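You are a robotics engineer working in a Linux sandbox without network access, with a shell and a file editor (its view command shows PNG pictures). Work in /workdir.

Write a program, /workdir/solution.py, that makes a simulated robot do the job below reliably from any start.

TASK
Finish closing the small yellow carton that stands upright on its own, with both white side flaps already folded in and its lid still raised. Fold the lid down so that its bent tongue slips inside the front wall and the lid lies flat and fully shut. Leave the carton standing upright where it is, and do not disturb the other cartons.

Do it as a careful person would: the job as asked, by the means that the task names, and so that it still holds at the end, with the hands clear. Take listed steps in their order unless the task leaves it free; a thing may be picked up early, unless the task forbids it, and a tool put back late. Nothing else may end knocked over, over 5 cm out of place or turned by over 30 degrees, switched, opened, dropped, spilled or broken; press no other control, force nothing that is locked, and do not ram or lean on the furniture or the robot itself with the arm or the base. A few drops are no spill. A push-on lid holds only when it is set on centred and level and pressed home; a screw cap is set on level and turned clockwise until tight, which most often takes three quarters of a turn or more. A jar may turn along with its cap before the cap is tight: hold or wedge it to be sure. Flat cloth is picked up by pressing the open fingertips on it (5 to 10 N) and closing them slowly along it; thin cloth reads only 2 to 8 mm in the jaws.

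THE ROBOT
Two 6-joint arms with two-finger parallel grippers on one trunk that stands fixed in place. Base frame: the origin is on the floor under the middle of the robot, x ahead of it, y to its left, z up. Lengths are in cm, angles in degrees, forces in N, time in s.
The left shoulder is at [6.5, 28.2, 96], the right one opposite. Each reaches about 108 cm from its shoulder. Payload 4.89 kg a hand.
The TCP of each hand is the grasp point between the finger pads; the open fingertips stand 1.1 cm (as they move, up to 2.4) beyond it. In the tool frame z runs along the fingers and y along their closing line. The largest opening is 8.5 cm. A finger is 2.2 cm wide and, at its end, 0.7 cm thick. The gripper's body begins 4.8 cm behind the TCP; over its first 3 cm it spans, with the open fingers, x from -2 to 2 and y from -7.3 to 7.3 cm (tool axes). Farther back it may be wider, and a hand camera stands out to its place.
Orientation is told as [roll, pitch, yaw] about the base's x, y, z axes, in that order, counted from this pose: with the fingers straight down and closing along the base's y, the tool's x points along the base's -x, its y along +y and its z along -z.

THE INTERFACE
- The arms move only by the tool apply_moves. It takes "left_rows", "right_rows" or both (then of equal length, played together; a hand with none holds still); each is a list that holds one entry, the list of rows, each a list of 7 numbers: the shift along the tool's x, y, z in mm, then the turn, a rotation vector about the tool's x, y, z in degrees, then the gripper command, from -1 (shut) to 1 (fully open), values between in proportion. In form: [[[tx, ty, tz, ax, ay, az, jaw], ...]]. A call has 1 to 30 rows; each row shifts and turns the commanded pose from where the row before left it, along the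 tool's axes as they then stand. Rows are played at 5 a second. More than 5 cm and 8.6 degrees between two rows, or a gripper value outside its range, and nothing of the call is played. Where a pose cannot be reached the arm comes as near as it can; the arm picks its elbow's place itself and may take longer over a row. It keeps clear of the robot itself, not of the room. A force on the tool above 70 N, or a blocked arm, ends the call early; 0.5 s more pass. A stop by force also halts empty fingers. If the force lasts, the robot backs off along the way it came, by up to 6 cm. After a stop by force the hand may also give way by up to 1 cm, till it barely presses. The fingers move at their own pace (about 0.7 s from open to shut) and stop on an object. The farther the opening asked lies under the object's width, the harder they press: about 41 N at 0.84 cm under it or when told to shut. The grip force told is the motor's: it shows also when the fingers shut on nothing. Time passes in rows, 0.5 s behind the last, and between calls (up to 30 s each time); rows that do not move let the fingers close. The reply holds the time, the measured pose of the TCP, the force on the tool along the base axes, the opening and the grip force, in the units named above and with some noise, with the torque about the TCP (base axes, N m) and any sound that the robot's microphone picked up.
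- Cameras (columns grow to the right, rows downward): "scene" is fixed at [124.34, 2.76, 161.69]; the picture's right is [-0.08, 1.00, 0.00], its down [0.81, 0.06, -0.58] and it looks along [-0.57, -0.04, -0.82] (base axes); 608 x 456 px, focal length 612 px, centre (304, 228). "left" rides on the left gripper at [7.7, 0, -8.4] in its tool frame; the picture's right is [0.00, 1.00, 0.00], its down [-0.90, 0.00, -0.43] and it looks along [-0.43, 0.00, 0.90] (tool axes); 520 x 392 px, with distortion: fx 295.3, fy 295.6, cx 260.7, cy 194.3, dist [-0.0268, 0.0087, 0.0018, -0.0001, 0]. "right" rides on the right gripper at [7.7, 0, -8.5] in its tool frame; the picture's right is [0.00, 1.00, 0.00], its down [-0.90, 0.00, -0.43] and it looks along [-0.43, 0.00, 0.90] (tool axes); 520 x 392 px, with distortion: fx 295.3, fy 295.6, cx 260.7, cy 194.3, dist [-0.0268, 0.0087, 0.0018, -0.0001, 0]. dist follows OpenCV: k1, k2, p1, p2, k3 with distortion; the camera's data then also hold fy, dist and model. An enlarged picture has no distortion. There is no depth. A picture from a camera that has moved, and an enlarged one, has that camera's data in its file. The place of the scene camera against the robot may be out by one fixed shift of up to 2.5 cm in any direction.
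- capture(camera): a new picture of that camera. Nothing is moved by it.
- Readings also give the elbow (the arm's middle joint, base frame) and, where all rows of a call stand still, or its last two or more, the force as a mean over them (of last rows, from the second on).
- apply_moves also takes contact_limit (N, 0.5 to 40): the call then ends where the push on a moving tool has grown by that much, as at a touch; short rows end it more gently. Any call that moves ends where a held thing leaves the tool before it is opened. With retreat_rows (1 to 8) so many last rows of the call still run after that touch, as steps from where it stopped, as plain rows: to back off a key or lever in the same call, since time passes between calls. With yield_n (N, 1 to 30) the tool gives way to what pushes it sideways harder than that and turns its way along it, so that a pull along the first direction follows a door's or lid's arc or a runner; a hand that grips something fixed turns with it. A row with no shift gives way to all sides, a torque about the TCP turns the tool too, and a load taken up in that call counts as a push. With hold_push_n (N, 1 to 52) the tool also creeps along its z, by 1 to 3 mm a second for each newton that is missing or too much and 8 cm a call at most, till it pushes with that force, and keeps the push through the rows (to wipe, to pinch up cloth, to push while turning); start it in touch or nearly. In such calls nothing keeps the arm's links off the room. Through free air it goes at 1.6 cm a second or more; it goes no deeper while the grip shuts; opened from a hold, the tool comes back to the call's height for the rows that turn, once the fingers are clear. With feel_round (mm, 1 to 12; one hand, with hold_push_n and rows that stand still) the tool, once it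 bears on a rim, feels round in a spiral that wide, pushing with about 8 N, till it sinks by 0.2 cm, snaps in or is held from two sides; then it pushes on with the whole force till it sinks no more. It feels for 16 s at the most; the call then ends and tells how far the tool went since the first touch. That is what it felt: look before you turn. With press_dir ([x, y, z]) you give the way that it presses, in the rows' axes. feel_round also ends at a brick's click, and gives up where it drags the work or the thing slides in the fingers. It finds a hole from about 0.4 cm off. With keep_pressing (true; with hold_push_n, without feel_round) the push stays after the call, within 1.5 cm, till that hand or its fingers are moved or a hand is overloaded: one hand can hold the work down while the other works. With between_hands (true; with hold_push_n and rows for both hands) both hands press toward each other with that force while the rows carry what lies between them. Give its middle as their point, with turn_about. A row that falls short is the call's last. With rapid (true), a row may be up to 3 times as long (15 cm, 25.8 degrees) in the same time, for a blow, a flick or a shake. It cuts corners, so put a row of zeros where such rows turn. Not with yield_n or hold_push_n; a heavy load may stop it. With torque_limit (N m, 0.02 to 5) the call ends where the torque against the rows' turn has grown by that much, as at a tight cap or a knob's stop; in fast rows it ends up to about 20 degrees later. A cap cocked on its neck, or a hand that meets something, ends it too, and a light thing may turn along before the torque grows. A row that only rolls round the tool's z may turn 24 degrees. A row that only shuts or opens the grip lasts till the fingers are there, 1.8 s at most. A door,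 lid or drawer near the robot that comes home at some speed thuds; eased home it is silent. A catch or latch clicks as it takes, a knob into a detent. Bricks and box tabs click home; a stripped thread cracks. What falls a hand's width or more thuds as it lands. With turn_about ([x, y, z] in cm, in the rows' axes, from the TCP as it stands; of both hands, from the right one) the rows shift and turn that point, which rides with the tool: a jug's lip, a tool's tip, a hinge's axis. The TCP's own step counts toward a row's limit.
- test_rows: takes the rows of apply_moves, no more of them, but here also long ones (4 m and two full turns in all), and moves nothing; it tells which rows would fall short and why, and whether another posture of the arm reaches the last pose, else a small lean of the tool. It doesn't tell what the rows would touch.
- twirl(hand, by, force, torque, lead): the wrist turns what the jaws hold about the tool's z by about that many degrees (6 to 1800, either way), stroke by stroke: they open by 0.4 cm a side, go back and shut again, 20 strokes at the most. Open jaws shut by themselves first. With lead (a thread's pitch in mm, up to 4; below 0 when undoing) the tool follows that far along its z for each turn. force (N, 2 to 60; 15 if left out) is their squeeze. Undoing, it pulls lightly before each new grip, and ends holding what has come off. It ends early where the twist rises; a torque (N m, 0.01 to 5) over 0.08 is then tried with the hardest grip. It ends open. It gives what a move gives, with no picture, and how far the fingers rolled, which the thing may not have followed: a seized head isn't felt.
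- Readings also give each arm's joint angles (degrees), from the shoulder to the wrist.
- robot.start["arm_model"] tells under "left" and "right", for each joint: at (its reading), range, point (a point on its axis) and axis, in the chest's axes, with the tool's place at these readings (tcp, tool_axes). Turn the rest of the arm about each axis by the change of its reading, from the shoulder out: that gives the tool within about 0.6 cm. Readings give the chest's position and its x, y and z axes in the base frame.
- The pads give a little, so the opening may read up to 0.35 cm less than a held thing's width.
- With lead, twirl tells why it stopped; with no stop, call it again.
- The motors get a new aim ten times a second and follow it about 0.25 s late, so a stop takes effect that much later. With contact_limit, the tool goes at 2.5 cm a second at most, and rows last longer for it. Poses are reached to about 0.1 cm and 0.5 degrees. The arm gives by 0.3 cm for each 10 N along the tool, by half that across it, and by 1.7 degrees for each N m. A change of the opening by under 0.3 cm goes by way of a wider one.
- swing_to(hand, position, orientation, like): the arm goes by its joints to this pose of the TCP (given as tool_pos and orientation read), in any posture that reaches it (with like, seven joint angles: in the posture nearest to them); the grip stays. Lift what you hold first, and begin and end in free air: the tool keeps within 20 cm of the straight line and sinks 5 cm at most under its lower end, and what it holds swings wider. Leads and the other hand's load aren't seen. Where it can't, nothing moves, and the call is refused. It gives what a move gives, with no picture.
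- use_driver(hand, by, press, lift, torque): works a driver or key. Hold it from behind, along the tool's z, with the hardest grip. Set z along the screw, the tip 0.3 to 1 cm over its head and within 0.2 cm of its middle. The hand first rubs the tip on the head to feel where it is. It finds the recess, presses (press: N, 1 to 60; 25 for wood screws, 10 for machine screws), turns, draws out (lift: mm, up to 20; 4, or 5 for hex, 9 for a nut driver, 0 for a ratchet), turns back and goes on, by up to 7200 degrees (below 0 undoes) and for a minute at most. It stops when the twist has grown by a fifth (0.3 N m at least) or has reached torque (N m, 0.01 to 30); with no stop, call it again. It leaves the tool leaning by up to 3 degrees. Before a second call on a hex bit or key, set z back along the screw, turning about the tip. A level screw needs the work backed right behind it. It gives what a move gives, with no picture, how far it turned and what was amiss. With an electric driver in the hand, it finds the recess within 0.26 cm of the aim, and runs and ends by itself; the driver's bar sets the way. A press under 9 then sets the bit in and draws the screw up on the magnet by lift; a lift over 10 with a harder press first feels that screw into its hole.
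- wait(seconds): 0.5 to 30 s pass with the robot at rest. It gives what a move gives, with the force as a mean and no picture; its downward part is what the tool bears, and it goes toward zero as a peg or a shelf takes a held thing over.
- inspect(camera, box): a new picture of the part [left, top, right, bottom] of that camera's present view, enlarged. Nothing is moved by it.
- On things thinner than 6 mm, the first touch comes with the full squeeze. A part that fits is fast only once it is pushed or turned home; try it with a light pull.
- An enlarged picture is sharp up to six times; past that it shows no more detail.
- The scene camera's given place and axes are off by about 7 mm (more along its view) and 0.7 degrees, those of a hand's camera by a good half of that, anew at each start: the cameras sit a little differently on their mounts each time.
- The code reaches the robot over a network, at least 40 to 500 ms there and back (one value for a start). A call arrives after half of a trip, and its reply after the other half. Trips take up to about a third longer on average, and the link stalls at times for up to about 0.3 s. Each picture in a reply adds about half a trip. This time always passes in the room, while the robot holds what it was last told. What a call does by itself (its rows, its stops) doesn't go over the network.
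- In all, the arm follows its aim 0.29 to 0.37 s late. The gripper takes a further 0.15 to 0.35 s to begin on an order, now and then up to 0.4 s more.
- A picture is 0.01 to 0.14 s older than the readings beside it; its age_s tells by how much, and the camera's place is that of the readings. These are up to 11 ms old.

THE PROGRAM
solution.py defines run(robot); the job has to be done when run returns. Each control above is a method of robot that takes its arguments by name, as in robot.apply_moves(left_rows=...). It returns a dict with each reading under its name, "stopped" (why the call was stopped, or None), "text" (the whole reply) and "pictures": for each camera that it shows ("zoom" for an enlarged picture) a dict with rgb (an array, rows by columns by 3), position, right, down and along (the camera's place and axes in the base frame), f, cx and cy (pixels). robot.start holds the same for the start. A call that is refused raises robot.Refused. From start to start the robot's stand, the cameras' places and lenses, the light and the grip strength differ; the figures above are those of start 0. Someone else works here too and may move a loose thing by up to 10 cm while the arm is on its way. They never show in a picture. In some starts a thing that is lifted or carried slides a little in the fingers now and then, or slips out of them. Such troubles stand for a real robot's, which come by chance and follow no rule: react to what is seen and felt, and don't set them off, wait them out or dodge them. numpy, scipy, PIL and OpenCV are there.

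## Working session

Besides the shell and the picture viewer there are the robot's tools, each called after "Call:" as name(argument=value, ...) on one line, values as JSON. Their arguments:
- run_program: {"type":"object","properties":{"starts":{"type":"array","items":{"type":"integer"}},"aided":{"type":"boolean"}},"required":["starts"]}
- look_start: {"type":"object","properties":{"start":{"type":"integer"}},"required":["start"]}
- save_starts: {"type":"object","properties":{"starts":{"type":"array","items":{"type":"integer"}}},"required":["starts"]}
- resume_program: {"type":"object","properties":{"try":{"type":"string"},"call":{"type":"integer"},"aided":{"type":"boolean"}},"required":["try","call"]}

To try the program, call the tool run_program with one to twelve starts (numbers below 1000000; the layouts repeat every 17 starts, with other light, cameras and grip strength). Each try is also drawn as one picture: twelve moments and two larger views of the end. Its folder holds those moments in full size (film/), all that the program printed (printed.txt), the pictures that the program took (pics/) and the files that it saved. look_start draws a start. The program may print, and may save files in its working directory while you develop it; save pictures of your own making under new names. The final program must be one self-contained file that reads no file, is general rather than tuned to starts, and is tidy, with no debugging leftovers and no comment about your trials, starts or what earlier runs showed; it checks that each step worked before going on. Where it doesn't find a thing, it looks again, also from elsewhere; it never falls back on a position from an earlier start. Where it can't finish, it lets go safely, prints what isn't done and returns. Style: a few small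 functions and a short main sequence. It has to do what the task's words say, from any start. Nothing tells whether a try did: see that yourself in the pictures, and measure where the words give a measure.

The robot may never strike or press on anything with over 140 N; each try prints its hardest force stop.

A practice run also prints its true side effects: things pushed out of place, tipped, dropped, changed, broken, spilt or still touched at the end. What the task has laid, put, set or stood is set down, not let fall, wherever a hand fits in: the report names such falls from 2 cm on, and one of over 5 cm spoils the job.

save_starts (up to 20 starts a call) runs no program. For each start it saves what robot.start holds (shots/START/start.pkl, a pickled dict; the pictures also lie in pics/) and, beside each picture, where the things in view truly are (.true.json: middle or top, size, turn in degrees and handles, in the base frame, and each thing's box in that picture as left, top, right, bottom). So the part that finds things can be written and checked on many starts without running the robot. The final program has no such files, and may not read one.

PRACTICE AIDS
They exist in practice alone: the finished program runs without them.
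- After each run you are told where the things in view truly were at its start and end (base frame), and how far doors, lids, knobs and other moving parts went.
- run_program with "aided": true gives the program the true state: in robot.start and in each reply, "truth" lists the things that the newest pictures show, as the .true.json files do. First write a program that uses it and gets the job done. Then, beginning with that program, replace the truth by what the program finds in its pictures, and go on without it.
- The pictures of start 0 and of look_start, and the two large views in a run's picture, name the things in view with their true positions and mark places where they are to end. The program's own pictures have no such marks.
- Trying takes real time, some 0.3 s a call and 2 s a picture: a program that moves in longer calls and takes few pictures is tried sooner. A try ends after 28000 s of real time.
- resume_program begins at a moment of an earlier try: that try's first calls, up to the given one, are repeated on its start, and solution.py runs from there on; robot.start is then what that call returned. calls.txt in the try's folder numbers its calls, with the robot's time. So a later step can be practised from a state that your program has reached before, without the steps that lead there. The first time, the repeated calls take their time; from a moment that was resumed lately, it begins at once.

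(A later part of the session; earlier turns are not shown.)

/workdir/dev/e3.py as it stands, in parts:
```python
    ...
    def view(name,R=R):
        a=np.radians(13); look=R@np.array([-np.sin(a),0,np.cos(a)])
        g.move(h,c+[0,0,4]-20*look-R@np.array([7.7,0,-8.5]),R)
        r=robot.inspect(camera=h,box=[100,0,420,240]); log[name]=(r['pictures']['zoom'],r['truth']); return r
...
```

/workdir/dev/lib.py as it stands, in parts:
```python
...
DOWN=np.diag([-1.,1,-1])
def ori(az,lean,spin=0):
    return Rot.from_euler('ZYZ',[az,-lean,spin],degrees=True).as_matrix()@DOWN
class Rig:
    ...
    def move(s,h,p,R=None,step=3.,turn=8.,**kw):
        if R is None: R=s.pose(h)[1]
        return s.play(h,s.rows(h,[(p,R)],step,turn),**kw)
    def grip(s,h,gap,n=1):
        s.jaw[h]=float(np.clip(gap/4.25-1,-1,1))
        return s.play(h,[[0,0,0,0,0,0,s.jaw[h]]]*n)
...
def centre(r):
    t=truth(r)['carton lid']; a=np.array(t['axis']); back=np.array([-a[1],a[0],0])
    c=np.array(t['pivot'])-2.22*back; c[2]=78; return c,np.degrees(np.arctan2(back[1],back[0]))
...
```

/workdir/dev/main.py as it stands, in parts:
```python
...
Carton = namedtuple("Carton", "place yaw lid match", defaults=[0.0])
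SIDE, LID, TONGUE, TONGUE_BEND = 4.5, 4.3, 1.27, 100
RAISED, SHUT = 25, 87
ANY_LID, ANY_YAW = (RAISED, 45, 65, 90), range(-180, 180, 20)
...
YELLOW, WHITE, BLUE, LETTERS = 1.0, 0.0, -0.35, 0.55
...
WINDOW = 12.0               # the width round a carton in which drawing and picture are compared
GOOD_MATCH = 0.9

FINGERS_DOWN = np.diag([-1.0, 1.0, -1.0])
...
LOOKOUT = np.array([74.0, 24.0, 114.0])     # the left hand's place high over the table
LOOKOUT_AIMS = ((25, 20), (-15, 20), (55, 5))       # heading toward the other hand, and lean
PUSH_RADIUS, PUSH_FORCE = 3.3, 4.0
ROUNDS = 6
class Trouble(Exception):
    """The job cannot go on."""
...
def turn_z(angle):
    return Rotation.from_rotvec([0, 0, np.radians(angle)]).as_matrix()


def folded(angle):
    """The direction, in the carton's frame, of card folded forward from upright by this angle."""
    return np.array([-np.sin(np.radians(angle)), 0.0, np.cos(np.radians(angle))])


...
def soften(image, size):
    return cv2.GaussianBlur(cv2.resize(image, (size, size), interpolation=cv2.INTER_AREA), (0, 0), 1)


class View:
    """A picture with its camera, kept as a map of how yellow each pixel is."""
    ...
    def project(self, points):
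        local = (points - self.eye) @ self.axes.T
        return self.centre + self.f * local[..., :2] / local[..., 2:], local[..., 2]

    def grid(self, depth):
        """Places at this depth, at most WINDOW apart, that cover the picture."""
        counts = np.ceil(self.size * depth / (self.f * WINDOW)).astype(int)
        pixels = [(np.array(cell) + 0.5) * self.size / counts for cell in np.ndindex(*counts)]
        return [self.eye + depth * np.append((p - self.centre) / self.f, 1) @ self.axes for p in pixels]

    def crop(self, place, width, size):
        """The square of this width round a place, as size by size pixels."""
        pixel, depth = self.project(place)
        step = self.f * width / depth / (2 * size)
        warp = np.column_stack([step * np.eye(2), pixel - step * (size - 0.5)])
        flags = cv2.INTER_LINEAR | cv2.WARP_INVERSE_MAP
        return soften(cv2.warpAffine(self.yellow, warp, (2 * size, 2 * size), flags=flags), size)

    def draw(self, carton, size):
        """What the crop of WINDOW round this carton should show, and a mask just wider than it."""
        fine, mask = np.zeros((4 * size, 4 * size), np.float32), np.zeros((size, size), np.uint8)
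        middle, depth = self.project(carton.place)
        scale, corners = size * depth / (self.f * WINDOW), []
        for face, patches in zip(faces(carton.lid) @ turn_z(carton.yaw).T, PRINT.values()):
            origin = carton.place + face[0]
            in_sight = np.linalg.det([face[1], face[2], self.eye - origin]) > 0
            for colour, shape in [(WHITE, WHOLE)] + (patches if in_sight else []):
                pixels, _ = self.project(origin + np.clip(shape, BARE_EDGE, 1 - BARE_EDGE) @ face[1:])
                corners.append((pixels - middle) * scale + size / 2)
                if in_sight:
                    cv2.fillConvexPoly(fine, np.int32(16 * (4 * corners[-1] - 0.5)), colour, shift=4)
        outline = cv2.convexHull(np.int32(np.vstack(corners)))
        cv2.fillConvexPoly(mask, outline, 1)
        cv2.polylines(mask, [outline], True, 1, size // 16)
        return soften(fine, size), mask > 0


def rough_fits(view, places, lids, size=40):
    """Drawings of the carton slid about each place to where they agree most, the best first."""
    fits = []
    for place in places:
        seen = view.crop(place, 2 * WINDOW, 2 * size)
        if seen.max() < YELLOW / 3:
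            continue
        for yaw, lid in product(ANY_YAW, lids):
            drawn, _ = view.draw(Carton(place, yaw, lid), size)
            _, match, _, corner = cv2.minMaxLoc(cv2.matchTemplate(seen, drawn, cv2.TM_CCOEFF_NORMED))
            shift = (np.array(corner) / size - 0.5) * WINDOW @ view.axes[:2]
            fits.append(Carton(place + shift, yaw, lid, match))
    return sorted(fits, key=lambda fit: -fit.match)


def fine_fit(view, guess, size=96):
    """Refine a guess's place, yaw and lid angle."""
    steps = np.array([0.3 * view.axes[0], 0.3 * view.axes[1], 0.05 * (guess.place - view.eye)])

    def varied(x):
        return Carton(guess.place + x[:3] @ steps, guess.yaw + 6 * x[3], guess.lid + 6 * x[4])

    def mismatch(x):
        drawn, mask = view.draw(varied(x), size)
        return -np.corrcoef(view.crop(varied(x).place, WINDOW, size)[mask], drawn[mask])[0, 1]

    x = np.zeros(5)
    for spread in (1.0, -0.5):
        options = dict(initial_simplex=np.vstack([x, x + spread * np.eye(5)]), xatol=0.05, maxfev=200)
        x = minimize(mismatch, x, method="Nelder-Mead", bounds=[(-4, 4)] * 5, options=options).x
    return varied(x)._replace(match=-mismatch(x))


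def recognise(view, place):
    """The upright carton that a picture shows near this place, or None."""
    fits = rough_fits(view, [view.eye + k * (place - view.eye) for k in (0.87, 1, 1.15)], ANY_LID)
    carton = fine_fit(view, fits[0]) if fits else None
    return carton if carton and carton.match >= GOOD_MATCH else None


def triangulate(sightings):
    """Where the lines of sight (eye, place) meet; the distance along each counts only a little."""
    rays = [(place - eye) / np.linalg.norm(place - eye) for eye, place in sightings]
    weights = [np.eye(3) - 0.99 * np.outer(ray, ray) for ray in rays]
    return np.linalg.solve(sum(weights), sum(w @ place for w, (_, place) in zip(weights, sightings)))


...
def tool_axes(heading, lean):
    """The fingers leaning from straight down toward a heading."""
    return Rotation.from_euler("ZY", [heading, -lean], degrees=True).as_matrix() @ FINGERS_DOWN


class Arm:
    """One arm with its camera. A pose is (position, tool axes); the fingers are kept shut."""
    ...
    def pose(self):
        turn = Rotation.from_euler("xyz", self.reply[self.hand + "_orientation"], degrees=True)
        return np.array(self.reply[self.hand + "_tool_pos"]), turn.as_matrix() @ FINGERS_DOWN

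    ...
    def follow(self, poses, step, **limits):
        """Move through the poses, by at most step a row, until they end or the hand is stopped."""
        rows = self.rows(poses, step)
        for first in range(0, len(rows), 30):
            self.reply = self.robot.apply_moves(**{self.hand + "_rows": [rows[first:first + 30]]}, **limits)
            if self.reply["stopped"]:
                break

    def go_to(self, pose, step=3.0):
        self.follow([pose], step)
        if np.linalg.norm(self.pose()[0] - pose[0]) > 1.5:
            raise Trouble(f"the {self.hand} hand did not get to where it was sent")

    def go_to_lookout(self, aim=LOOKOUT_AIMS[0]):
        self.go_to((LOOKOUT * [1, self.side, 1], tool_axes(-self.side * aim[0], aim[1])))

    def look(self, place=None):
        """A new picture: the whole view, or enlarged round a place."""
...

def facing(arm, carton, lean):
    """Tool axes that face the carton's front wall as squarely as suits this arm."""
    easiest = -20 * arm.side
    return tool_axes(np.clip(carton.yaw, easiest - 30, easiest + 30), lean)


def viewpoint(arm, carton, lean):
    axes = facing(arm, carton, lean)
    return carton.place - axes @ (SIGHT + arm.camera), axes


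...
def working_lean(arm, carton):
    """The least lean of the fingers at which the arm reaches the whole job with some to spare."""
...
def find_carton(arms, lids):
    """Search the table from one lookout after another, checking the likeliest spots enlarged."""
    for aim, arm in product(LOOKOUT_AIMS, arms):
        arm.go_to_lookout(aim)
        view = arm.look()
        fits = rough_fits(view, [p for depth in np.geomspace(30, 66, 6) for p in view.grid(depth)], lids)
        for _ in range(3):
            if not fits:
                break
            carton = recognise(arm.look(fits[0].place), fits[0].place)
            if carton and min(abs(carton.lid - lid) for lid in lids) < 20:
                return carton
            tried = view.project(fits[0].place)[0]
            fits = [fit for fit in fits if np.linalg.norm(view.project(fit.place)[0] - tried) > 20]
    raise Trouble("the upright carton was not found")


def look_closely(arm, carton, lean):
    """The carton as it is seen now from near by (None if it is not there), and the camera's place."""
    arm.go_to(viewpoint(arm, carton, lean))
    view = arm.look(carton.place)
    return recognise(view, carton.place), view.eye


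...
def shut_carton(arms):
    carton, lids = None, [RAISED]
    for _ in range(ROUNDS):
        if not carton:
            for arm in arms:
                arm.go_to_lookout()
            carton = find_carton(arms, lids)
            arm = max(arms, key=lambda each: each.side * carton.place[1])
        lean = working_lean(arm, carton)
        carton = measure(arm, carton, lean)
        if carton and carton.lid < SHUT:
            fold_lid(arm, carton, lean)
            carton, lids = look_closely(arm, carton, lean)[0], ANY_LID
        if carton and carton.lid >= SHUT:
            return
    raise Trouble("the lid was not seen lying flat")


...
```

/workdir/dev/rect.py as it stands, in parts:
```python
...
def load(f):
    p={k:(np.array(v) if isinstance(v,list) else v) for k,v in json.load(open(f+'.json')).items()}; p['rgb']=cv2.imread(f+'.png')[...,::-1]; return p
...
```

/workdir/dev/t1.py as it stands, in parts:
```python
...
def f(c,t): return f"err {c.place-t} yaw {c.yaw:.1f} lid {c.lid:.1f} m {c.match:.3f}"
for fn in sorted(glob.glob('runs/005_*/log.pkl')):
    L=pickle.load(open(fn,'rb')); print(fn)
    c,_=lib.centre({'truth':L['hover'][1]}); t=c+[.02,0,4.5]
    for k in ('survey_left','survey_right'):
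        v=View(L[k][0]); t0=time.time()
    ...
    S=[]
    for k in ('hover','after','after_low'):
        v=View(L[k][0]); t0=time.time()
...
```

```bash
cd /workdir; cat > dev/t2.py <<'E'
import sys,glob,pickle,time; sys.path.insert(0,'dev')
import main
from main import *
import lib
cv2.setNumThreads(1)
def rough(view, places, lids, ring, size=40):
    fits = []
    for place in places:
        seen = view.crop(place, 2 * WINDOW, 2 * size)
        if seen.max() < YELLOW / 3: continue
        for yaw, lid in product(ANY_YAW, lids):
            drawn, mask = view.draw(Carton(place, yaw, lid), size)
            m=None if ring is None else cv2.dilate(np.uint8(mask),np.ones((ring*2+1,)*2,np.uint8))
            s=cv2.matchTemplate(seen, drawn, cv2.TM_CCOEFF_NORMED,mask=m); s[~(s<=1)]=0
            _, match, _, corner = cv2.minMaxLoc(s)
            shift = (np.array(corner) / size - 0.5) * WINDOW @ view.axes[:2]
            fits.append(Carton(place + shift, yaw, lid, match))
    return sorted(fits, key=lambda fit: -fit.match)
for fn in sorted(glob.glob('runs/005_*/log.pkl'))[:6]:
    L=pickle.load(open(fn,'rb'))
    c,_=lib.centre({'truth':L['hover'][1]}); t=c+[.02,0,4.5]
    for ring in (None,0,2):
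        s=f'{fn[9:15]} {ring}'.ljust(12); t0=time.time()
        for k in ('survey_left','survey_right','hover','after_low'):
            v=View(L[k][0])
            if k[0]=='s': fits=rough(v,[p for d in np.geomspace(30,66,6) for p in v.grid(d)],[RAISED],ring)
            else: fits=rough(v,[v.eye+q*(t+[1,-1,.7]-v.eye) for q in (.87,1,1.15)],ANY_LID,ring)
            ok=[np.linalg.norm(v.project(x.place)[0]-v.project(t)[0])<20 and abs(x.yaw)<30 for x in fits]
            s+=' | %.2f %.2f'%(fits[ok.index(True)].match,fits[ok.index(False)].match)
        print(s,round(time.time()-t0,1))
E
python3 dev/t2.py
```

```text
start0 None  | 0.96 0.77 | 0.89 0.83 | 0.75 0.62 | 0.71 0.69 4.1
start0 0     | 0.96 0.83 | 0.92 0.82 | 0.94 0.75 | 0.93 0.79 17.6
start0 2     | 0.96 0.79 | 0.92 0.82 | 0.92 0.72 | 0.94 0.69 17.8
start1 None  | 0.94 0.74 | 0.93 0.82 | 0.81 0.66 | 0.74 0.70 4.1
start1 0     | 0.92 0.82 | 0.93 0.85 | 0.95 0.80 | 0.94 0.80 18.9
start1 2     | 0.93 0.78 | 0.93 0.84 | 0.95 0.81 | 0.95 0.77 18.3
start3 None  | 0.94 0.77 | 0.87 0.78 | 0.70 0.62 | 0.69 0.73 3.8
start3 0     | 0.93 0.83 | 0.89 0.81 | 0.87 0.75 | 0.92 0.87 18.7
start3 2     | 0.93 0.79 | 0.90 0.81 | 0.85 0.73 | 0.94 0.87 18.4
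start4 None  | 0.95 0.74 | 0.92 0.76 | 0.87 0.68 | 0.73 0.72 4.1
start4 0     | 0.94 0.83 | 0.92 0.85 | 0.94 0.83 | 0.96 0.80 19.4
start4 2     | 0.94 0.78 | 0.92 0.83 | 0.94 0.85 | 0.97 0.70 19.1
start5 None  | 0.97 0.75 | 0.89 0.77 | 0.84 0.71 | 0.78 0.72 4.3
start5 0     | 0.97 0.82 | 0.94 0.83 | 0.96 0.82 | 0.95 0.78 19.3
start5 2     | 0.97 0.78 | 0.94 0.82 | 0.97 0.82 | 0.96 0.75 19.2
start6 None  | 0.95 0.80 | 0.89 0.74 | 0.75 0.59 | 0.75 0.71 4.0
start6 0     | 0.94 0.82 | 0.92 0.80 | 0.96 0.77 | 0.94 0.79 17.6
start6 2     | 0.94 0.79 | 0.92 0.80 | 0.93 0.73 | 0.95 0.68 16.5
```

```bash
cd /workdir; python3 - <<'E'
s=open('dev/main.py').read()
def rep(a,b):
    global s
    assert s.count(a)==1,a
    s=s.replace(a,b)
rep('''    def draw(self, carton, size):
        """What the crop of WINDOW round this carton should show, and a mask just wider than it."""''','''    def draw(self, carton, size, margin):
        """What the crop of WINDOW round this carton should show, and a mask wider than it by margin."""''')
rep('''True, 1, size // 16)
        return soften(fine, size), mask > 0''','''True, 1, round(2 * margin * size / WINDOW))
        return soften(fine, size), mask''')
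a=s.index('def rough_fits'); b=s.index('def fine_fit')
s=s[:a]+'''def rough_fits(view, places, lids, size=36):
    """Slide drawings of the carton about the places; gives the three likeliest separate spots."""
    fits, spots = [], []
    for place in places:
        seen = view.crop(place, 2 * WINDOW, 2 * size)
        if seen.max() < YELLOW / 3:
            continue
        for yaw, lid in product(ANY_YAW, lids):
            drawn, mask = view.draw(Carton(place, yaw, lid), size, margin=0.9)
            scores = cv2.matchTemplate(seen, drawn, cv2.TM_CCOEFF_NORMED, mask=mask)
            _, match, _, corner = cv2.minMaxLoc(np.where(scores < 1, scores, 0))
            shift = (np.array(corner) / size - 0.5) * WINDOW @ view.axes[:2]
            fits.append(Carton(place + shift, yaw, lid, match))
    while fits and len(spots) < 3:
        spots.append(max(fits, key=lambda fit: fit.match))
        pixel, depth = view.project(spots[-1].place)
        apart = view.f * SIDE / 2 / depth
        fits = [fit for fit in fits if np.linalg.norm(view.project(fit.place)[0] - pixel) > apart]
    return spots


'''+s[b:]
rep('''        drawn, mask = view.draw(varied(x), size)
        return -np.corrcoef(view.crop(varied(x).place, WINDOW, size)[mask], drawn[mask])[0, 1]''','''        drawn, mask = view.draw(varied(x), size, margin=0.3)
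        seen = view.crop(varied(x).place, WINDOW, size)
        return -np.corrcoef(seen[mask > 0], drawn[mask > 0])[0, 1]''')
rep('''    fits = rough_fits(view, [view.eye + k * (place - view.eye) for k in (0.87, 1, 1.15)], ANY_LID)
    carton = fine_fit(view, fits[0]) if fits else None
    return carton if carton and carton.match >= GOOD_MATCH else None''','''    places = [view.eye + k * (place - view.eye) for k in (0.88, 1, 1.13)]
    fits = [fine_fit(view, guess) for guess in rough_fits(view, places, ANY_LID)]
    return max((fit for fit in fits if fit.match >= GOOD_MATCH), key=lambda fit: fit.match, default=None)''')
a=s.index('        fits = rough_fits(view, [p for depth'); b=s.index('    raise Trouble("the upright')
s=s[:a]+'''        places = [place for depth in np.geomspace(30, 66, 6) for place in view.grid(depth)]
        for spot in rough_fits(view, places, lids):
            carton = recognise(arm.look(spot.place), spot.place)
            if carton and min(abs(carton.lid - lid) for lid in lids) < 20:
                return carton
'''+s[b:]
open('dev/main.py','w').write(s)
E
cat > dev/wrap.py <<'E'

# ---- dev wrapper
import pickle, time
np.set_printoptions(precision=2,suppress=True)
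LOG=[]; OUT=open('dev.txt','w')
def say(*a): print(*a,file=OUT,flush=True)
def fmt(c): return 'None' if not c else f"{c.place} yaw {c.yaw:.1f} lid {c.lid:.1f} m {c.match:.3f}"
class Spy:
    def __init__(s,r): s.r=r; s.start=r.start; s.Refused=r.Refused; s.last=None
    def __getattr__(s,n):
        def f(**k):
            r=getattr(s.r,n)(**k)
            if n=='inspect': s.last=r
            if n=='test_rows': say('  test',r['text'][:80])
            if n=='apply_moves':
                s.moved=r; h='left' if 'left_rows' in k else 'right'
                if r['stopped'] or 'heard' in r['text'] or 'short' in r['text']: say('  move',r['time'],h,r[h+'_tool_pos'],r[h+'_orientation'],r[h+'_contact_force'],[l[:70] for l in r['text'].split('\n')[1:] if not l.startswith(('left_','right_','chest','left j','right j'))])
            return r
        return f
SPY=None
def true_place(near):
    for t in SPY.last.get('truth',[]):
        if t['name']=='open carton' and t['tilt']<3 and np.linalg.norm(np.array(t['centre'][:2])-near[:2])<5: return np.r_[t['centre'][:2],82.5],t['yaw']+90
    return None
_rec,_meas,_run=recognise,measure,run
def recognise(view,place):
    c=_rec(view,place); t=true_place(c.place if c else place)
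    LOG.append((SPY.last['pictures']['zoom'],place,t))
    say('rec d=%.0f'%np.linalg.norm(place-view.eye),fmt(c),'' if not(t and c) else f'err {c.place-t[0]} {c.yaw-t[1]:.1f}')
    return c
def measure(arm,carton,lean):
    c=_meas(arm,carton,lean); t=true_place(carton.place)
    say('MEASURE',arm.hand,lean,fmt(c),'' if not(t and c) else f'err {c.place-t[0]}')
    return c
def prelude(robot): pass
def run(robot):
    global SPY
    SPY=Spy(robot)
    try: prelude(SPY); _run(SPY)
    finally: pickle.dump(LOG,open('log.pkl','wb'))
E
cat > dev/p_false.py <<'E'
def prelude(robot):
    global GOOD_MATCH
    keep,GOOD_MATCH=GOOD_MATCH,0
    for h in ('left','right'):
        arm=Arm(robot,h); arm.go_to_lookout(); view=arm.look()
        for spot in rough_fits(view,[p for d in np.geomspace(30,66,6) for p in view.grid(d)],[25,90]):
            say('spot',h,fmt(spot)); recognise(arm.look(spot.place),spot.place)
    GOOD_MATCH=keep
    restart(robot)
def restart(robot):
    st=dict(robot.wait(seconds=.5)); st['pictures']={h:robot.capture(camera=h)['pictures'][h] for h in ('left','right')}
    robot.start=st; say('--- start')
E
cat dev/main.py dev/wrap.py dev/p_false.py > solution.py
```

```text
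(no output)
```

Call:
run_program(starts=[3,7,11], aided=true)

```text
start 3: the program ran to its end; ended at 89 s after 32 calls; force stops 0; side effects: none; picture: runs/007_start3/film.png
truly, at the start (base frame, cm): carton lid middle [93.2, 0.0, 84.5], turned to 25.0 degrees (shut 90.0, open 0.0); rubber band middle [81.4, -39.2, 78.1], turned 22.0 degrees; top tuck middle [91.2, -27.9, 83.2], turned to 0.0 degrees (shut 90.0, open 0.0); top lid middle [93.7, -26.9, 82.8], turned to -8.0 degrees (shut 90.0, open 0.0); top tuck middle [88.4, -36.6, 78.8], turned to 0.0 degrees (shut 90.0, open 0.0); top tuck middle [88.4, -36.4, 78.6], turned to 0.0 degrees (shut 90.0, open 0.0); top tuck middle [88.4, -36.2, 78.4], turned to 0.0 degrees (shut 90.0, open 0.0); top tuck middle [88.5, -36.1, 78.3], turned to 0.0 degrees (shut 90.0, open 0.0); top tuck middle [88.5, -35.9, 78.1], turned to 0.0 degrees (shut 90.0, open 0.0); top far-side dust flap middle [94.0, -24.4, 80.4], turned to 10.0 degrees (shut 90.0, open 0.0); top lid middle [91.2, -36.7, 78.8], turned to 0.0 degrees (shut 90.0, open 0.0); top far-side dust flap middle [92.6, -32.4, 78.8], turned to 0.0 degrees (shut 90.0, open 0.0); carton panel middle [97.8, -25.2, 82.5], turned to 86.0 degrees (shut 0.0, open 90.0); carton panel middle [96.9, -23.0, 80.3], turned to 86.0 degrees (shut 0.0, open 90.0); carton panel middle [95.8, -32.4, 78.8], turned to -0.0 degrees (shut 0.0, open 90.0); lid tuck middle [91.9, 0.0, 86.0], turned to 100.0 degrees (shut 90.0, open 0.0)
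truly, at the end (base frame, cm): carton lid middle [91.8, 0.0, 82.4], turned to 90.0 degrees (shut 90.0, open 0.0); top tuck middle [91.2, -27.9, 83.2], turned to 0.0 degrees (shut 90.0, open 0.0); top lid middle [93.7, -26.9, 82.8], turned to -8.0 degrees (shut 90.0, open 0.0); top far-side dust flap middle [94.0, -24.4, 80.4], turned to 10.0 degrees (shut 90.0, open 0.0); carton panel middle [97.8, -25.2, 82.5], turned to 86.0 degrees (shut 0.0, open 90.0); rubber band middle [81.4, -39.2, 78.1], turned 22.0 degrees; top tuck middle [88.4, -36.6, 78.8], turned to 0.0 degrees (shut 90.0, open 0.0); top tuck middle [88.4, -36.4, 78.6], turned to 0.0 degrees (shut 90.0, open 0.0); top tuck middle [88.4, -36.2, 78.4], turned to 0.0 degrees (shut 90.0, open 0.0); top label-side dust flap middle [95.5, -28.3, 80.2], turned to 6.0 degrees (shut 90.0, open 0.0); top tuck middle [88.5, -36.1, 78.3], turned to 0.0 degrees (shut 90.0, open 0.0); top tuck middle [88.5, -35.9, 78.1], turned to 0.0 degrees (shut 90.0, open 0.0); top far-side dust flap middle [92.6, -32.4, 78.8], turned to 0.0 degrees (shut 90.0, open 0.0); carton panel middle [96.9, -23.0, 80.3], turned to 86.0 degrees (shut 0.0, open 90.0); top lid middle [91.2, -36.7, 78.8], turned to 0.0 degrees (shut 90.0, open 0.0); far-side dust flap middle [98.3, 21.8, 80.1], turned to 0.2 degrees (shut 90.0, open 0.0)
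truly, parts that move: carton lid turns from 90 (shut) to 0 (open) degrees: 25 at the start, 25 to 90 on the way, 90 at the end; top tuck turns from 90 (shut) to 0 (open) degrees: 0 at the start, 0 to 0 on the way, 0 at the end; top lid turns from 90 (shut) to 0 (open) degrees: -8 at the start, -8 to -8 on the way, -8 at the end; top tuck turns from 90 (shut) to 0 (open) degrees: 0 at the start, 0 to 0 on the way, 0 at the end; top tuck turns from 90 (shut) to 0 (open) degrees: 0 at the start, 0 to 0 on the way, 0 at the end; top tuck turns from 90 (shut) to 0 (open) degrees: 0 at the start, 0 to 0 on the way, 0 at the end; top tuck turns from 90 (shut) to 0 (open) degrees: 0 at the start, 0 to 0 on the way, 0 at the end; top tuck turns from 90 (shut) to 0 (open) degrees: 0 at the start, 0 to 0 on the way, 0 at the end
The carton is shut.

start 7: the program ran to its end; ended at 83 s after 32 calls; force stops 0; side effects: none; picture: runs/007_start7/film.png
truly, at the start (base frame, cm): carton lid middle [88.2, -5.0, 84.5], turned to 25.0 degrees (shut 90.0, open 0.0); far-side dust flap middle [93.3, 16.8, 80.1], turned to 0.2 degrees (shut 90.0, open 0.0); open carton middle [94.6, 13.2, 80.2], turned -15.0 degrees; lid tuck middle [86.9, -5.0, 86.0], turned to 100.0 degrees (shut 90.0, open 0.0); top tuck middle [86.2, -32.9, 83.2], turned to 0.0 degrees (shut 90.0, open 0.0); far-side dust flap middle [87.1, -3.9, 82.3], turned to 90.0 degrees (shut 90.0, open 0.0); carton lid middle [95.7, 17.5, 78.1], turned to -0.2 degrees (shut 90.0, open 0.0); label-side dust flap middle [97.4, 15.7, 80.4], turned to 2.9 degrees (shut 90.0, open 0.0); lid tuck middle [96.5, 20.1, 78.1], turned to -0.0 degrees (shut 90.0, open 0.0); rubber band middle [76.4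, -44.2, 78.1], turned 22.0 degrees; label-side dust flap middle [99.0, 12.3, 82.5], turned to -2.3 degrees (shut 90.0, open 0.0); top lid middle [88.7, -31.9, 82.8], turned to -8.0 degrees (shut 90.0, open 0.0); label-side dust flap middle [86.9, -6.1, 82.3], turned to 90.0 degrees (shut 90.0, open 0.0); lid tuck middle [99.5, 16.3, 80.4], turned to 0.0 degrees (shut 90.0, open 0.0); lid tuck middle [99.2, 19.7, 79.1], turned to -0.0 degrees (shut 90.0, open 0.0); open carton middle [87.0, -5.0, 80.2], turned -90.0 degrees
truly, at the end (base frame, cm): carton lid middle [86.8, -5.1, 82.4], turned to 90.0 degrees (shut 90.0, open 0.0); top tuck middle [86.2, -32.9, 83.2], turned to 0.0 degrees (shut 90.0, open 0.0); top lid middle [88.7, -31.9, 82.8], turned to -8.0 degrees (shut 90.0, open 0.0); top far-side dust flap middle [89.0, -29.4, 80.4], turned to 10.0 degrees (shut 90.0, open 0.0); carton panel middle [92.8, -30.2, 82.5], turned to 86.0 degrees (shut 0.0, open 90.0); carton panel middle [91.9, -28.0, 80.3], turned to 86.0 degrees (shut 0.0, open 90.0); label-side dust flap middle [86.7, -6.2, 82.3], turned to 90.0 degrees (shut 90.0, open 0.0); lid tuck middle [84.9, -5.1, 81.9], turned to 99.2 degrees (shut 90.0, open 0.0); far-side dust flap middle [93.3, 16.8, 80.1], turned to 0.2 degrees (shut 90.0, open 0.0); far-side dust flap middle [87.0, -3.9, 82.3], turned to 90.0 degrees (shut 90.0, open 0.0); bottom far-side dust flap middle [95.0, -26.9, 80.2], turned to 5.0 degrees (shut 90.0, open 0.0); top far-side dust flap middle [87.6, -37.4, 78.8], turned to 0.0 degrees (shut 90.0, open 0.0); top tuck middle [83.4, -41.6, 78.8], turned to 0.0 degrees (shut 90.0, open 0.0); top tuck middle [83.4, -41.4, 78.6], turned to 0.0 degrees (shut 90.0, open 0.0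); top tuck middle [83.4, -41.2, 78.4], turned to 0.0 degrees (shut 90.0, open 0.0); top tuck middle [83.5, -41.1, 78.3], turned to 0.0 degrees (shut 90.0, open 0.0)
truly, parts that move: carton lid turns from 90 (shut) to 0 (open) degrees: 25 at the start, 25 to 25 on the way, 25 at the end; far-side dust flap turns from 90 (shut) to 0 (open) degrees: 0.2 at the start, 0.2 to 0.2 on the way, 0.2 at the end; lid tuck turns from 90 (shut) to 0 (open) degrees: 100 at the start, 100 to 100 on the way, 100 at the end; top tuck turns from 90 (shut) to 0 (open) degrees: 0 at the start, 0 to 0 on the way, 0 at the end; far-side dust flap turns from 90 (shut) to 0 (open) degrees: 90 at the start, 90 to 90 on the way, 90 at the end; carton lid turns from 90 (shut) to 0 (open) degrees: -0.2 at the start, -0.2 to -0.2 on the way, -0.2 at the end; label-side dust flap turns from 90 (shut) to 0 (open) degrees: 2.9 at the start, 2.9 to 2.9 on the way, 2.9 at the end; lid tuck turns from 90 (shut) to 0 (open) degrees: -0 at the start, -0 to -0 on the way, -0 at the end
The carton is shut.

start 11: the program ran to its end; ended at 83 s after 32 calls; force stops 0; side effects: none; picture: runs/007_start11/film.png
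truly, at the start (base frame, cm): carton lid middle [88.2, 0.0, 84.5], turned to 25.0 degrees (shut 90.0, open 0.0); rubber band middle [76.4, -39.2, 78.1], turned 22.0 degrees; top tuck middle [86.2, -27.9, 83.2], turned to 0.0 degrees (shut 90.0, open 0.0); top tuck middle [83.4, -36.6, 78.8], turned to 0.0 degrees (shut 90.0, open 0.0); top tuck middle [83.4, -36.4, 78.6], turned to 0.0 degrees (shut 90.0, open 0.0); top tuck middle [83.4, -36.2, 78.4], turned to 0.0 degrees (shut 90.0, open 0.0); top tuck middle [83.5, -36.1, 78.3], turned to 0.0 degrees (shut 90.0, open 0.0); top tuck middle [83.5, -35.9, 78.1], turned to 0.0 degrees (shut 90.0, open 0.0); top lid middle [88.7, -26.9, 82.8], turned to -8.0 degrees (shut 90.0, open 0.0); top lid middle [86.2, -36.7, 78.8], turned to 0.0 degrees (shut 90.0, open 0.0); top lid middle [86.2, -36.6, 78.6], turned to 0.0 degrees (shut 90.0, open 0.0); top far-side dust flap middle [87.6, -32.4, 78.8], turned to 0.0 degrees (shut 90.0, open 0.0); top far-side dust flap middle [89.0, -24.4, 80.4], turned to 10.0 degrees (shut 90.0, open 0.0); top label-side dust flap middle [90.5, -28.3, 80.2], turned to 6.0 degrees (shut 90.0, open 0.0); top lid middle [87.3, -50.8, 81.4], turned to 10.0 degrees (shut 90.0, open 0.0); carton panel middle [90.8, -32.4, 78.8], turned to -0.0 degrees (shut 0.0, open 90.0)
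truly, at the end (base frame, cm): carton lid middle [86.7, 0.0, 82.4], turned to 90.0 degrees (shut 90.0, open 0.0); top tuck middle [86.2, -27.9, 83.2], turned to 0.0 degrees (shut 90.0, open 0.0); top lid middle [88.7, -26.9, 82.8], turned to -8.0 degrees (shut 90.0, open 0.0); carton panel middle [92.8, -25.2, 82.5], turned to 86.0 degrees (shut 0.0, open 90.0); top far-side dust flap middle [89.0, -24.4, 80.4], turned to 10.0 degrees (shut 90.0, open 0.0); top label-side dust flap middle [90.5, -28.3, 80.2], turned to 6.0 degrees (shut 90.0, open 0.0); carton panel middle [91.9, -23.0, 80.3], turned to 86.0 degrees (shut 0.0, open 90.0); top tuck middle [83.4, -36.6, 78.8], turned to 0.0 degrees (shut 90.0, open 0.0); top tuck middle [83.4, -36.4, 78.6], turned to 0.0 degrees (shut 90.0, open 0.0); top far-side dust flap middle [87.6, -32.4, 78.8], turned to 0.0 degrees (shut 90.0, open 0.0); top tuck middle [83.4, -36.2, 78.4], turned to 0.0 degrees (shut 90.0, open 0.0); top tuck middle [83.5, -36.1, 78.3], turned to 0.0 degrees (shut 90.0, open 0.0); top tuck middle [83.5, -35.9, 78.1], turned to 0.0 degrees (shut 90.0, open 0.0); far-side dust flap middle [93.3, 21.8, 80.1], turned to 0.2 degrees (shut 90.0, open 0.0); rubber band middle [76.4, -39.2, 78.1], turned 22.0 degrees; side panel middle [93.6, -27.2, 80.3], turned to 86.0 degrees (shut 0.0, open 90.0)
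truly, parts that move: carton lid turns from 90 (shut) to 0 (open) degrees: 25 at the start, 25 to 90 on the way, 90 at the end; top tuck turns from 90 (shut) to 0 (open) degrees: 0 at the start, 0 to 0 on the way, 0 at the end; top tuck turns from 90 (shut) to 0 (open) degrees: 0 at the start, 0 to 0 on the way, 0 at the end; top tuck turns from 90 (shut) to 0 (open) degrees: 0 at the start, 0 to 0 on the way, 0 at the end; top tuck turns from 90 (shut) to 0 (open) degrees: 0 at the start, 0 to 0 on the way, 0 at the end; top tuck turns from 90 (shut) to 0 (open) degrees: 0 at the start, 0 to 0 on the way, 0 at the end; top tuck turns from 90 (shut) to 0 (open) degrees: 0 at the start, 0 to 0 on the way, 0 at the end; top lid turns from 90 (shut) to 0 (open) degrees: -8 at the start, -8 to -8 on the way, -8 at the end
The carton is shut.
```

```bash
cd /workdir; tail -n 50 runs/007_*/dev.txt
```

```text
==> runs/007_start11/dev.txt <==
spot left [87.03  0.38 83.04] yaw 0.0 lid 25.0 m 0.952
rec d=51 [87.44 -0.26 82.02] yaw 0.0 lid 25.6 m 0.974 
spot left [118.81  15.9   93.97] yaw 160.0 lid 25.0 m 0.814
rec d=61 [120.88  15.52  92.59] yaw 160.2 lid 10.0 m 0.763 
spot left [131.63  55.04  75.21] yaw 100.0 lid 25.0 m 0.788
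rec d=85 [121.88  50.38  82.22] yaw 76.6 lid 42.5 m 0.749 
spot right [86.85  0.19 83.06] yaw 0.0 lid 25.0 m 0.937
rec d=51 [87.15  0.55 82.25] yaw -0.4 lid 25.0 m 0.972 
spot right [ 90.55 -39.    69.7 ] yaw 0.0 lid 90.0 m 0.839
rec d=57 [ 91.31 -40.86  67.77] yaw -177.1 lid 47.7 m 0.674 
spot right [108.04 -59.91  51.42] yaw -120.0 lid 90.0 m 0.815
rec d=86 [104.29 -56.99  57.47] yaw -121.8 lid 89.1 m 0.772 
--- start
rec d=51 [87.45 -0.26 82.06] yaw -0.1 lid 25.6 m 0.975 
  test every row is in reach
rec d=20 [86.87 -0.05 82.32] yaw -1.5 lid 24.6 m 0.965 err [-0.13 -0.05 -0.18] -1.5
rec d=20 [86.93  0.03 82.18] yaw -0.9 lid 24.1 m 0.987 err [-0.07  0.03 -0.32] -0.9
MEASURE right 25 [86.82 -0.01 82.33] yaw -0.9 lid 24.1 m 0.987 err [-0.18 -0.01 -0.17]
  move 72.2 right [85.76, -0.01, 85.12] [0.0, -25.0, -0.7] [0.6, 1.2, 0.9] ['heard: click', 'stopped in row 30 (right hand): the force on the tool changed by as mu']
rec d=20 [86.51  0.04 82.44] yaw -1.1 lid 91.3 m 0.979 err [-0.29  0.04 -0.06] -1.1

==> runs/007_start3/dev.txt <==
spot left [94.11 -2.47 78.99] yaw 0.0 lid 25.0 m 0.941
rec d=59 [92.23 -0.61 81.82] yaw -0.2 lid 24.8 m 0.982 
spot left [126.39  23.83 109.41] yaw 80.0 lid 25.0 m 0.801
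rec d=62 [130.75  23.46 109.75] yaw -184.9 lid 98.5 m 0.814 
spot left [129.58  15.05  90.6 ] yaw -180.0 lid 90.0 m 0.790
rec d=72 [133.23  13.58  88.34] yaw 167.2 lid 114.0 m 0.819 
spot right [90.03 -1.41 85.37] yaw 0.0 lid 25.0 m 0.920
rec d=50 [91.6   0.32 83.05] yaw -0.2 lid 25.4 m 0.979 
spot right [113.32 -58.38  57.1 ] yaw -120.0 lid 90.0 m 0.821
rec d=84 [112.06 -57.35  58.87] yaw -117.5 lid 88.3 m 0.765 
spot right [114.73  51.8  105.4 ] yaw 140.0 lid 25.0 m 0.821
rec d=95 [125.66  72.51 103.05] yaw -104.5 lid 99.1 m 0.873 
--- start
rec d=59 [92.2  -0.58 81.83] yaw 0.1 lid 24.9 m 0.983 
  test every row is in reach
rec d=20 [91.06  0.08 82.54] yaw -0.1 lid 22.7 m 0.947 err [-0.94  0.08  0.04] -0.1
rec d=20 [91.21  0.07 82.89] yaw 0.5 lid 24.2 m 0.979 err [-0.79  0.07  0.39] 0.5
MEASURE right 25 [91.68  0.09 82.27] yaw 0.5 lid 24.2 m 0.979 err [-0.32  0.09 -0.23]
  move 75.9 right [90.6, 0.15, 85.12] [0.2, -25.0, 0.2] [0.3, -0.1, 1.1] ['heard: click', 'stopped in row 30 (right hand): the force on the tool changed by as mu']
rec d=20 [90.86  0.01 83.16] yaw -0.0 lid 92.1 m 0.971 err [-0.94  0.01  0.66] -0.0

==> runs/007_start7/dev.txt <==
spot left [89.96 -9.13 78.04] yaw 0.0 lid 25.0 m 0.946
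rec d=61 [87.79 -6.04 81.72] yaw 0.8 lid 25.5 m 0.954 
spot left [114.6  -44.91 102.35] yaw -180.0 lid 90.0 m 0.781
rec d=90 [113.34 -37.92 107.95] yaw 136.1 lid 102.2 m 0.847 
spot left [133.16  -1.09 100.69] yaw -120.0 lid 25.0 m 0.776
rec d=77 [130.77   6.52  98.43] yaw 144.0 lid 107.0 m 0.711 
spot right [87.89 -4.18 82.32] yaw 0.0 lid 25.0 m 0.903
rec d=50 [87.87 -4.27 82.08] yaw -0.5 lid 25.5 m 0.977 
spot right [ 98.07 -58.81  68.44] yaw -120.0 lid 90.0 m 0.832
rec d=68 [104.94 -64.19  58.84] yaw -125.6 lid 96.5 m 0.763 
spot right [92.29  1.05 98.59] yaw -80.0 lid 90.0 m 0.827
rec d=45 [ 90.71  -1.   100.06] yaw -92.7 lid 92.3 m 0.714 
--- start
rec d=61 [87.73 -6.03 81.81] yaw 0.3 lid 25.4 m 0.967 
  test every row is in reach
rec d=20 [87.65 -4.8  82.5 ] yaw 2.2 lid 22.6 m 0.944 err [ 0.65  0.2  -0.  ] 2.2
rec d=20 [87.61 -4.86 82.18] yaw -0.3 lid 24.2 m 0.978 err [ 0.61  0.14 -0.32] -0.3
MEASURE right 25 [87.26 -4.85 82.66] yaw -0.3 lid 24.2 m 0.978 err [0.26 0.15 0.16]
  move 71.8 right [86.25, -4.87, 85.13] [-0.1, -25.3, -0.4] [0.2, -0.1, 1.6] ['heard: click', 'stopped in row 30 (right hand): the force on the tool changed by as mu']
rec d=20 [87.37 -4.99 82.41] yaw -0.7 lid 92.2 m 0.972 err [ 0.57  0.11 -0.09] -0.7
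```

```bash
cd /workdir; python3 - <<'E'
s=open('dev/main.py').read()
def rep(a,b):
    global s
    assert s.count(a)==1,a
    s=s.replace(a,b)
rep('''GOOD_MATCH = 0.9
''','''FIRST_MATCH = 0.9           # needed to tell the carton from the others
LATER_MATCH = 0.82          # needed to see it again at the same place
''')
rep('''def recognise(view, place):''','''def recognise(view, place, least_match):''')
rep('''fit.match >= GOOD_MATCH)''','''fit.match >= least_match)''')
rep('''recognise(arm.look(spot.place), spot.place)''','''recognise(arm.look(spot.place), spot.place, FIRST_MATCH)''')
a=s.index('def look_closely')
s=s[:a]+'''def look_closely(arm, carton, lean, tolerance):
    """The carton as seen now from near by, or None if it is no longer there; and the camera's place."""
    arm.go_to(viewpoint(arm, carton, lean))
    view = arm.look(carton.place)
    seen = recognise(view, carton.place, LATER_MATCH)
    same = (seen and np.linalg.norm(seen.place - carton.place) < tolerance
            and abs(wrapped(seen.yaw - carton.yaw)) < 20)
    return seen if same else None, view.eye


def measure(arm, carton, lean):
    """Fix the carton's place from a low and a steep view; None if it has been moved meanwhile."""
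    low, low_eye = look_closely(arm, carton, min(lean + 22, 62), tolerance=4)
    if not low:
        return None
    steep, steep_eye = look_closely(arm, low, lean, tolerance=1.5)
    if not steep:
        return None
    return steep._replace(place=triangulate([(low_eye, low.place), (steep_eye, steep.place)]))


def fold_lid(arm, carton, lean):
    """Fold the lid until it bears on the rim, then lift off. Tells whether the tongue clicked home."""
    above, behind, *arc = stroke(arm, carton, lean)
    arm.go_to(above, step=2.0)
    if not arm.follow([behind], step=0.5, contact_limit=PUSH_FORCE)["stopped"]:
        arm.follow(arc, step=0.3, contact_limit=PUSH_FORCE)
    clicked = "click" in arm.reply["text"]
    arm.go_to(above, step=1.0)
    return clicked


def shut_carton(arms):
    """Find, measure, fold and look, until the lid is seen flat. Tells whether the tongue clicked."""
    carton, lids, clicked = None, [RAISED], False
    for _ in range(ROUNDS):
        if not carton:
            carton = find_carton(arms, lids)
            arm = max(arms, key=lambda each: each.side * carton.place[1])
        lean = working_lean(arm, carton)
        carton = measure(arm, carton, lean)
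        if carton and carton.lid < SHUT:
            clicked |= fold_lid(arm, carton, lean)
            carton, _ = look_closely(arm, carton, lean, tolerance=3)
            lids = ANY_LID
        if carton and carton.lid >= SHUT:
            return clicked
    raise Trouble("the lid was never seen lying flat")


def withdraw(arm):
    position, axes = arm.pose()
    rise = [(position + [0, 0, 3], axes)] if position[2] < LOOKOUT[2] - 3 else []
    arm.follow(rise + [lookout(arm)], step=3.0)


def run(robot):
    arms = [Arm(robot, "left"), Arm(robot, "right")]
    try:
        clicked = shut_carton(arms)
        print("The lid lies flat;", "its tongue clicked home." if clicked else "no click of its tongue was heard.")
    except (Trouble, robot.Refused) as trouble:
        print(f"Closing the carton is not done: {trouble}.")
    for arm in arms:
        withdraw(arm)
'''
rep('''    def go_to_lookout(self, aim=LOOKOUT_AIMS[0]):
        self.go_to((LOOKOUT * [1, self.side, 1], tool_axes(-self.side * aim[0], aim[1])))

''','')
rep('''def facing(arm''','''def lookout(arm, aim=LOOKOUT_AIMS[0]):
    return LOOKOUT * [1, arm.side, 1], tool_axes(-arm.side * aim[0], aim[1])


def facing(arm''')
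rep('''    for aim, arm in product(LOOKOUT_AIMS, arms):
        arm.go_to_lookout(aim)
''','''    for arm in arms:
        arm.go_to(lookout(arm))
    for aim, arm in product(LOOKOUT_AIMS, arms):
        arm.go_to(lookout(arm, aim))
''')
rep('''                break

    def go_to(''','''                break
        return self.reply

    def go_to(''')
rep('''def folded(angle)''','''def wrapped(angle):
    return (angle + 180) % 360 - 180


def folded(angle)''')
rep('''np.clip(carton.yaw, easiest - 30, easiest + 30)''','''easiest + np.clip(wrapped(carton.yaw - easiest), -30, 30)''')
open('dev/main.py','w').write(s)
s=open('dev/wrap.py').read()
s=s.replace('def recognise(view,place):','def recognise(view,place,m):').replace('_rec(view,place)','_rec(view,place,m)')
s+='''def restart(robot):
    st=dict(robot.wait(seconds=.5)); st['pictures']={h:robot.capture(camera=h)['pictures'][h] for h in ('left','right')}
    robot.start=st; say('--- start')
'''
open('dev/wrap.py','w').write(s)
E
cat > dev/p_move.py <<'E'
def carry(robot,moves):
    g=Rig(robot); c,yaw=centre(robot.start); h='right'
    g.move('left',[60,35,112])
    for d,a0,turn in moves:
        def at(c,az,z): return c+turn_z(az)@[-1.1,0,3.7+z]
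        g.move(h,at(c,a0,12)-turn_z(a0)@[4,0,0],ori(a0,38)); g.move(h,at(c,a0,0),step=1.5); g.grip(h,4.15,3)
        g.move(h,at(c,a0,.6),step=.5); c=c+d
        g.move(h,at(c,a0+turn,.6),ori(a0+turn,38),step=1,turn=5); g.move(h,at(c,a0+turn,0),step=.3); g.grip(h,6.5,2)
        g.move(h,at(c,a0+turn,12)-turn_z(a0+turn)@[8,0,0],step=1.5)
    g.jaw[h]=1.; g.move(h,[65,-25,105],DOWN); say('carried to',c); restart(robot)
def prelude(robot):
    global find_carton, stroke
    case=CASES[round(robot.start['left_tool_pos'][0],2)]; say('case',case)
    if case=='stale':
        real=find_carton; n=[]
        def find_carton(arms,lids):
            c=real(arms,lids); n.append(1)
            return c._replace(place=c.place+{1:[4,9,0],2:[-4,-3,0]}.get(len(n),[0,0,0]))
        rs=stroke; m=[]
        def stroke(arm,c,lean):
            p=rs(arm,c,lean); m.append(len(n))
            return p[:-7] if m.count(3)==2 else p
    else: carry(robot,case)
E
(cat dev/main.py dev/wrap.py dev/lib.py dev/p_move.py; echo "CASES={53.51:[([6,0,0],10,12)], 59.37:'stale', 54.36:[([-8,6,0],30,-40)], 53.5:[([0,-8,0],-20,90)]}") > solution.py
```

```text
(no output)
```

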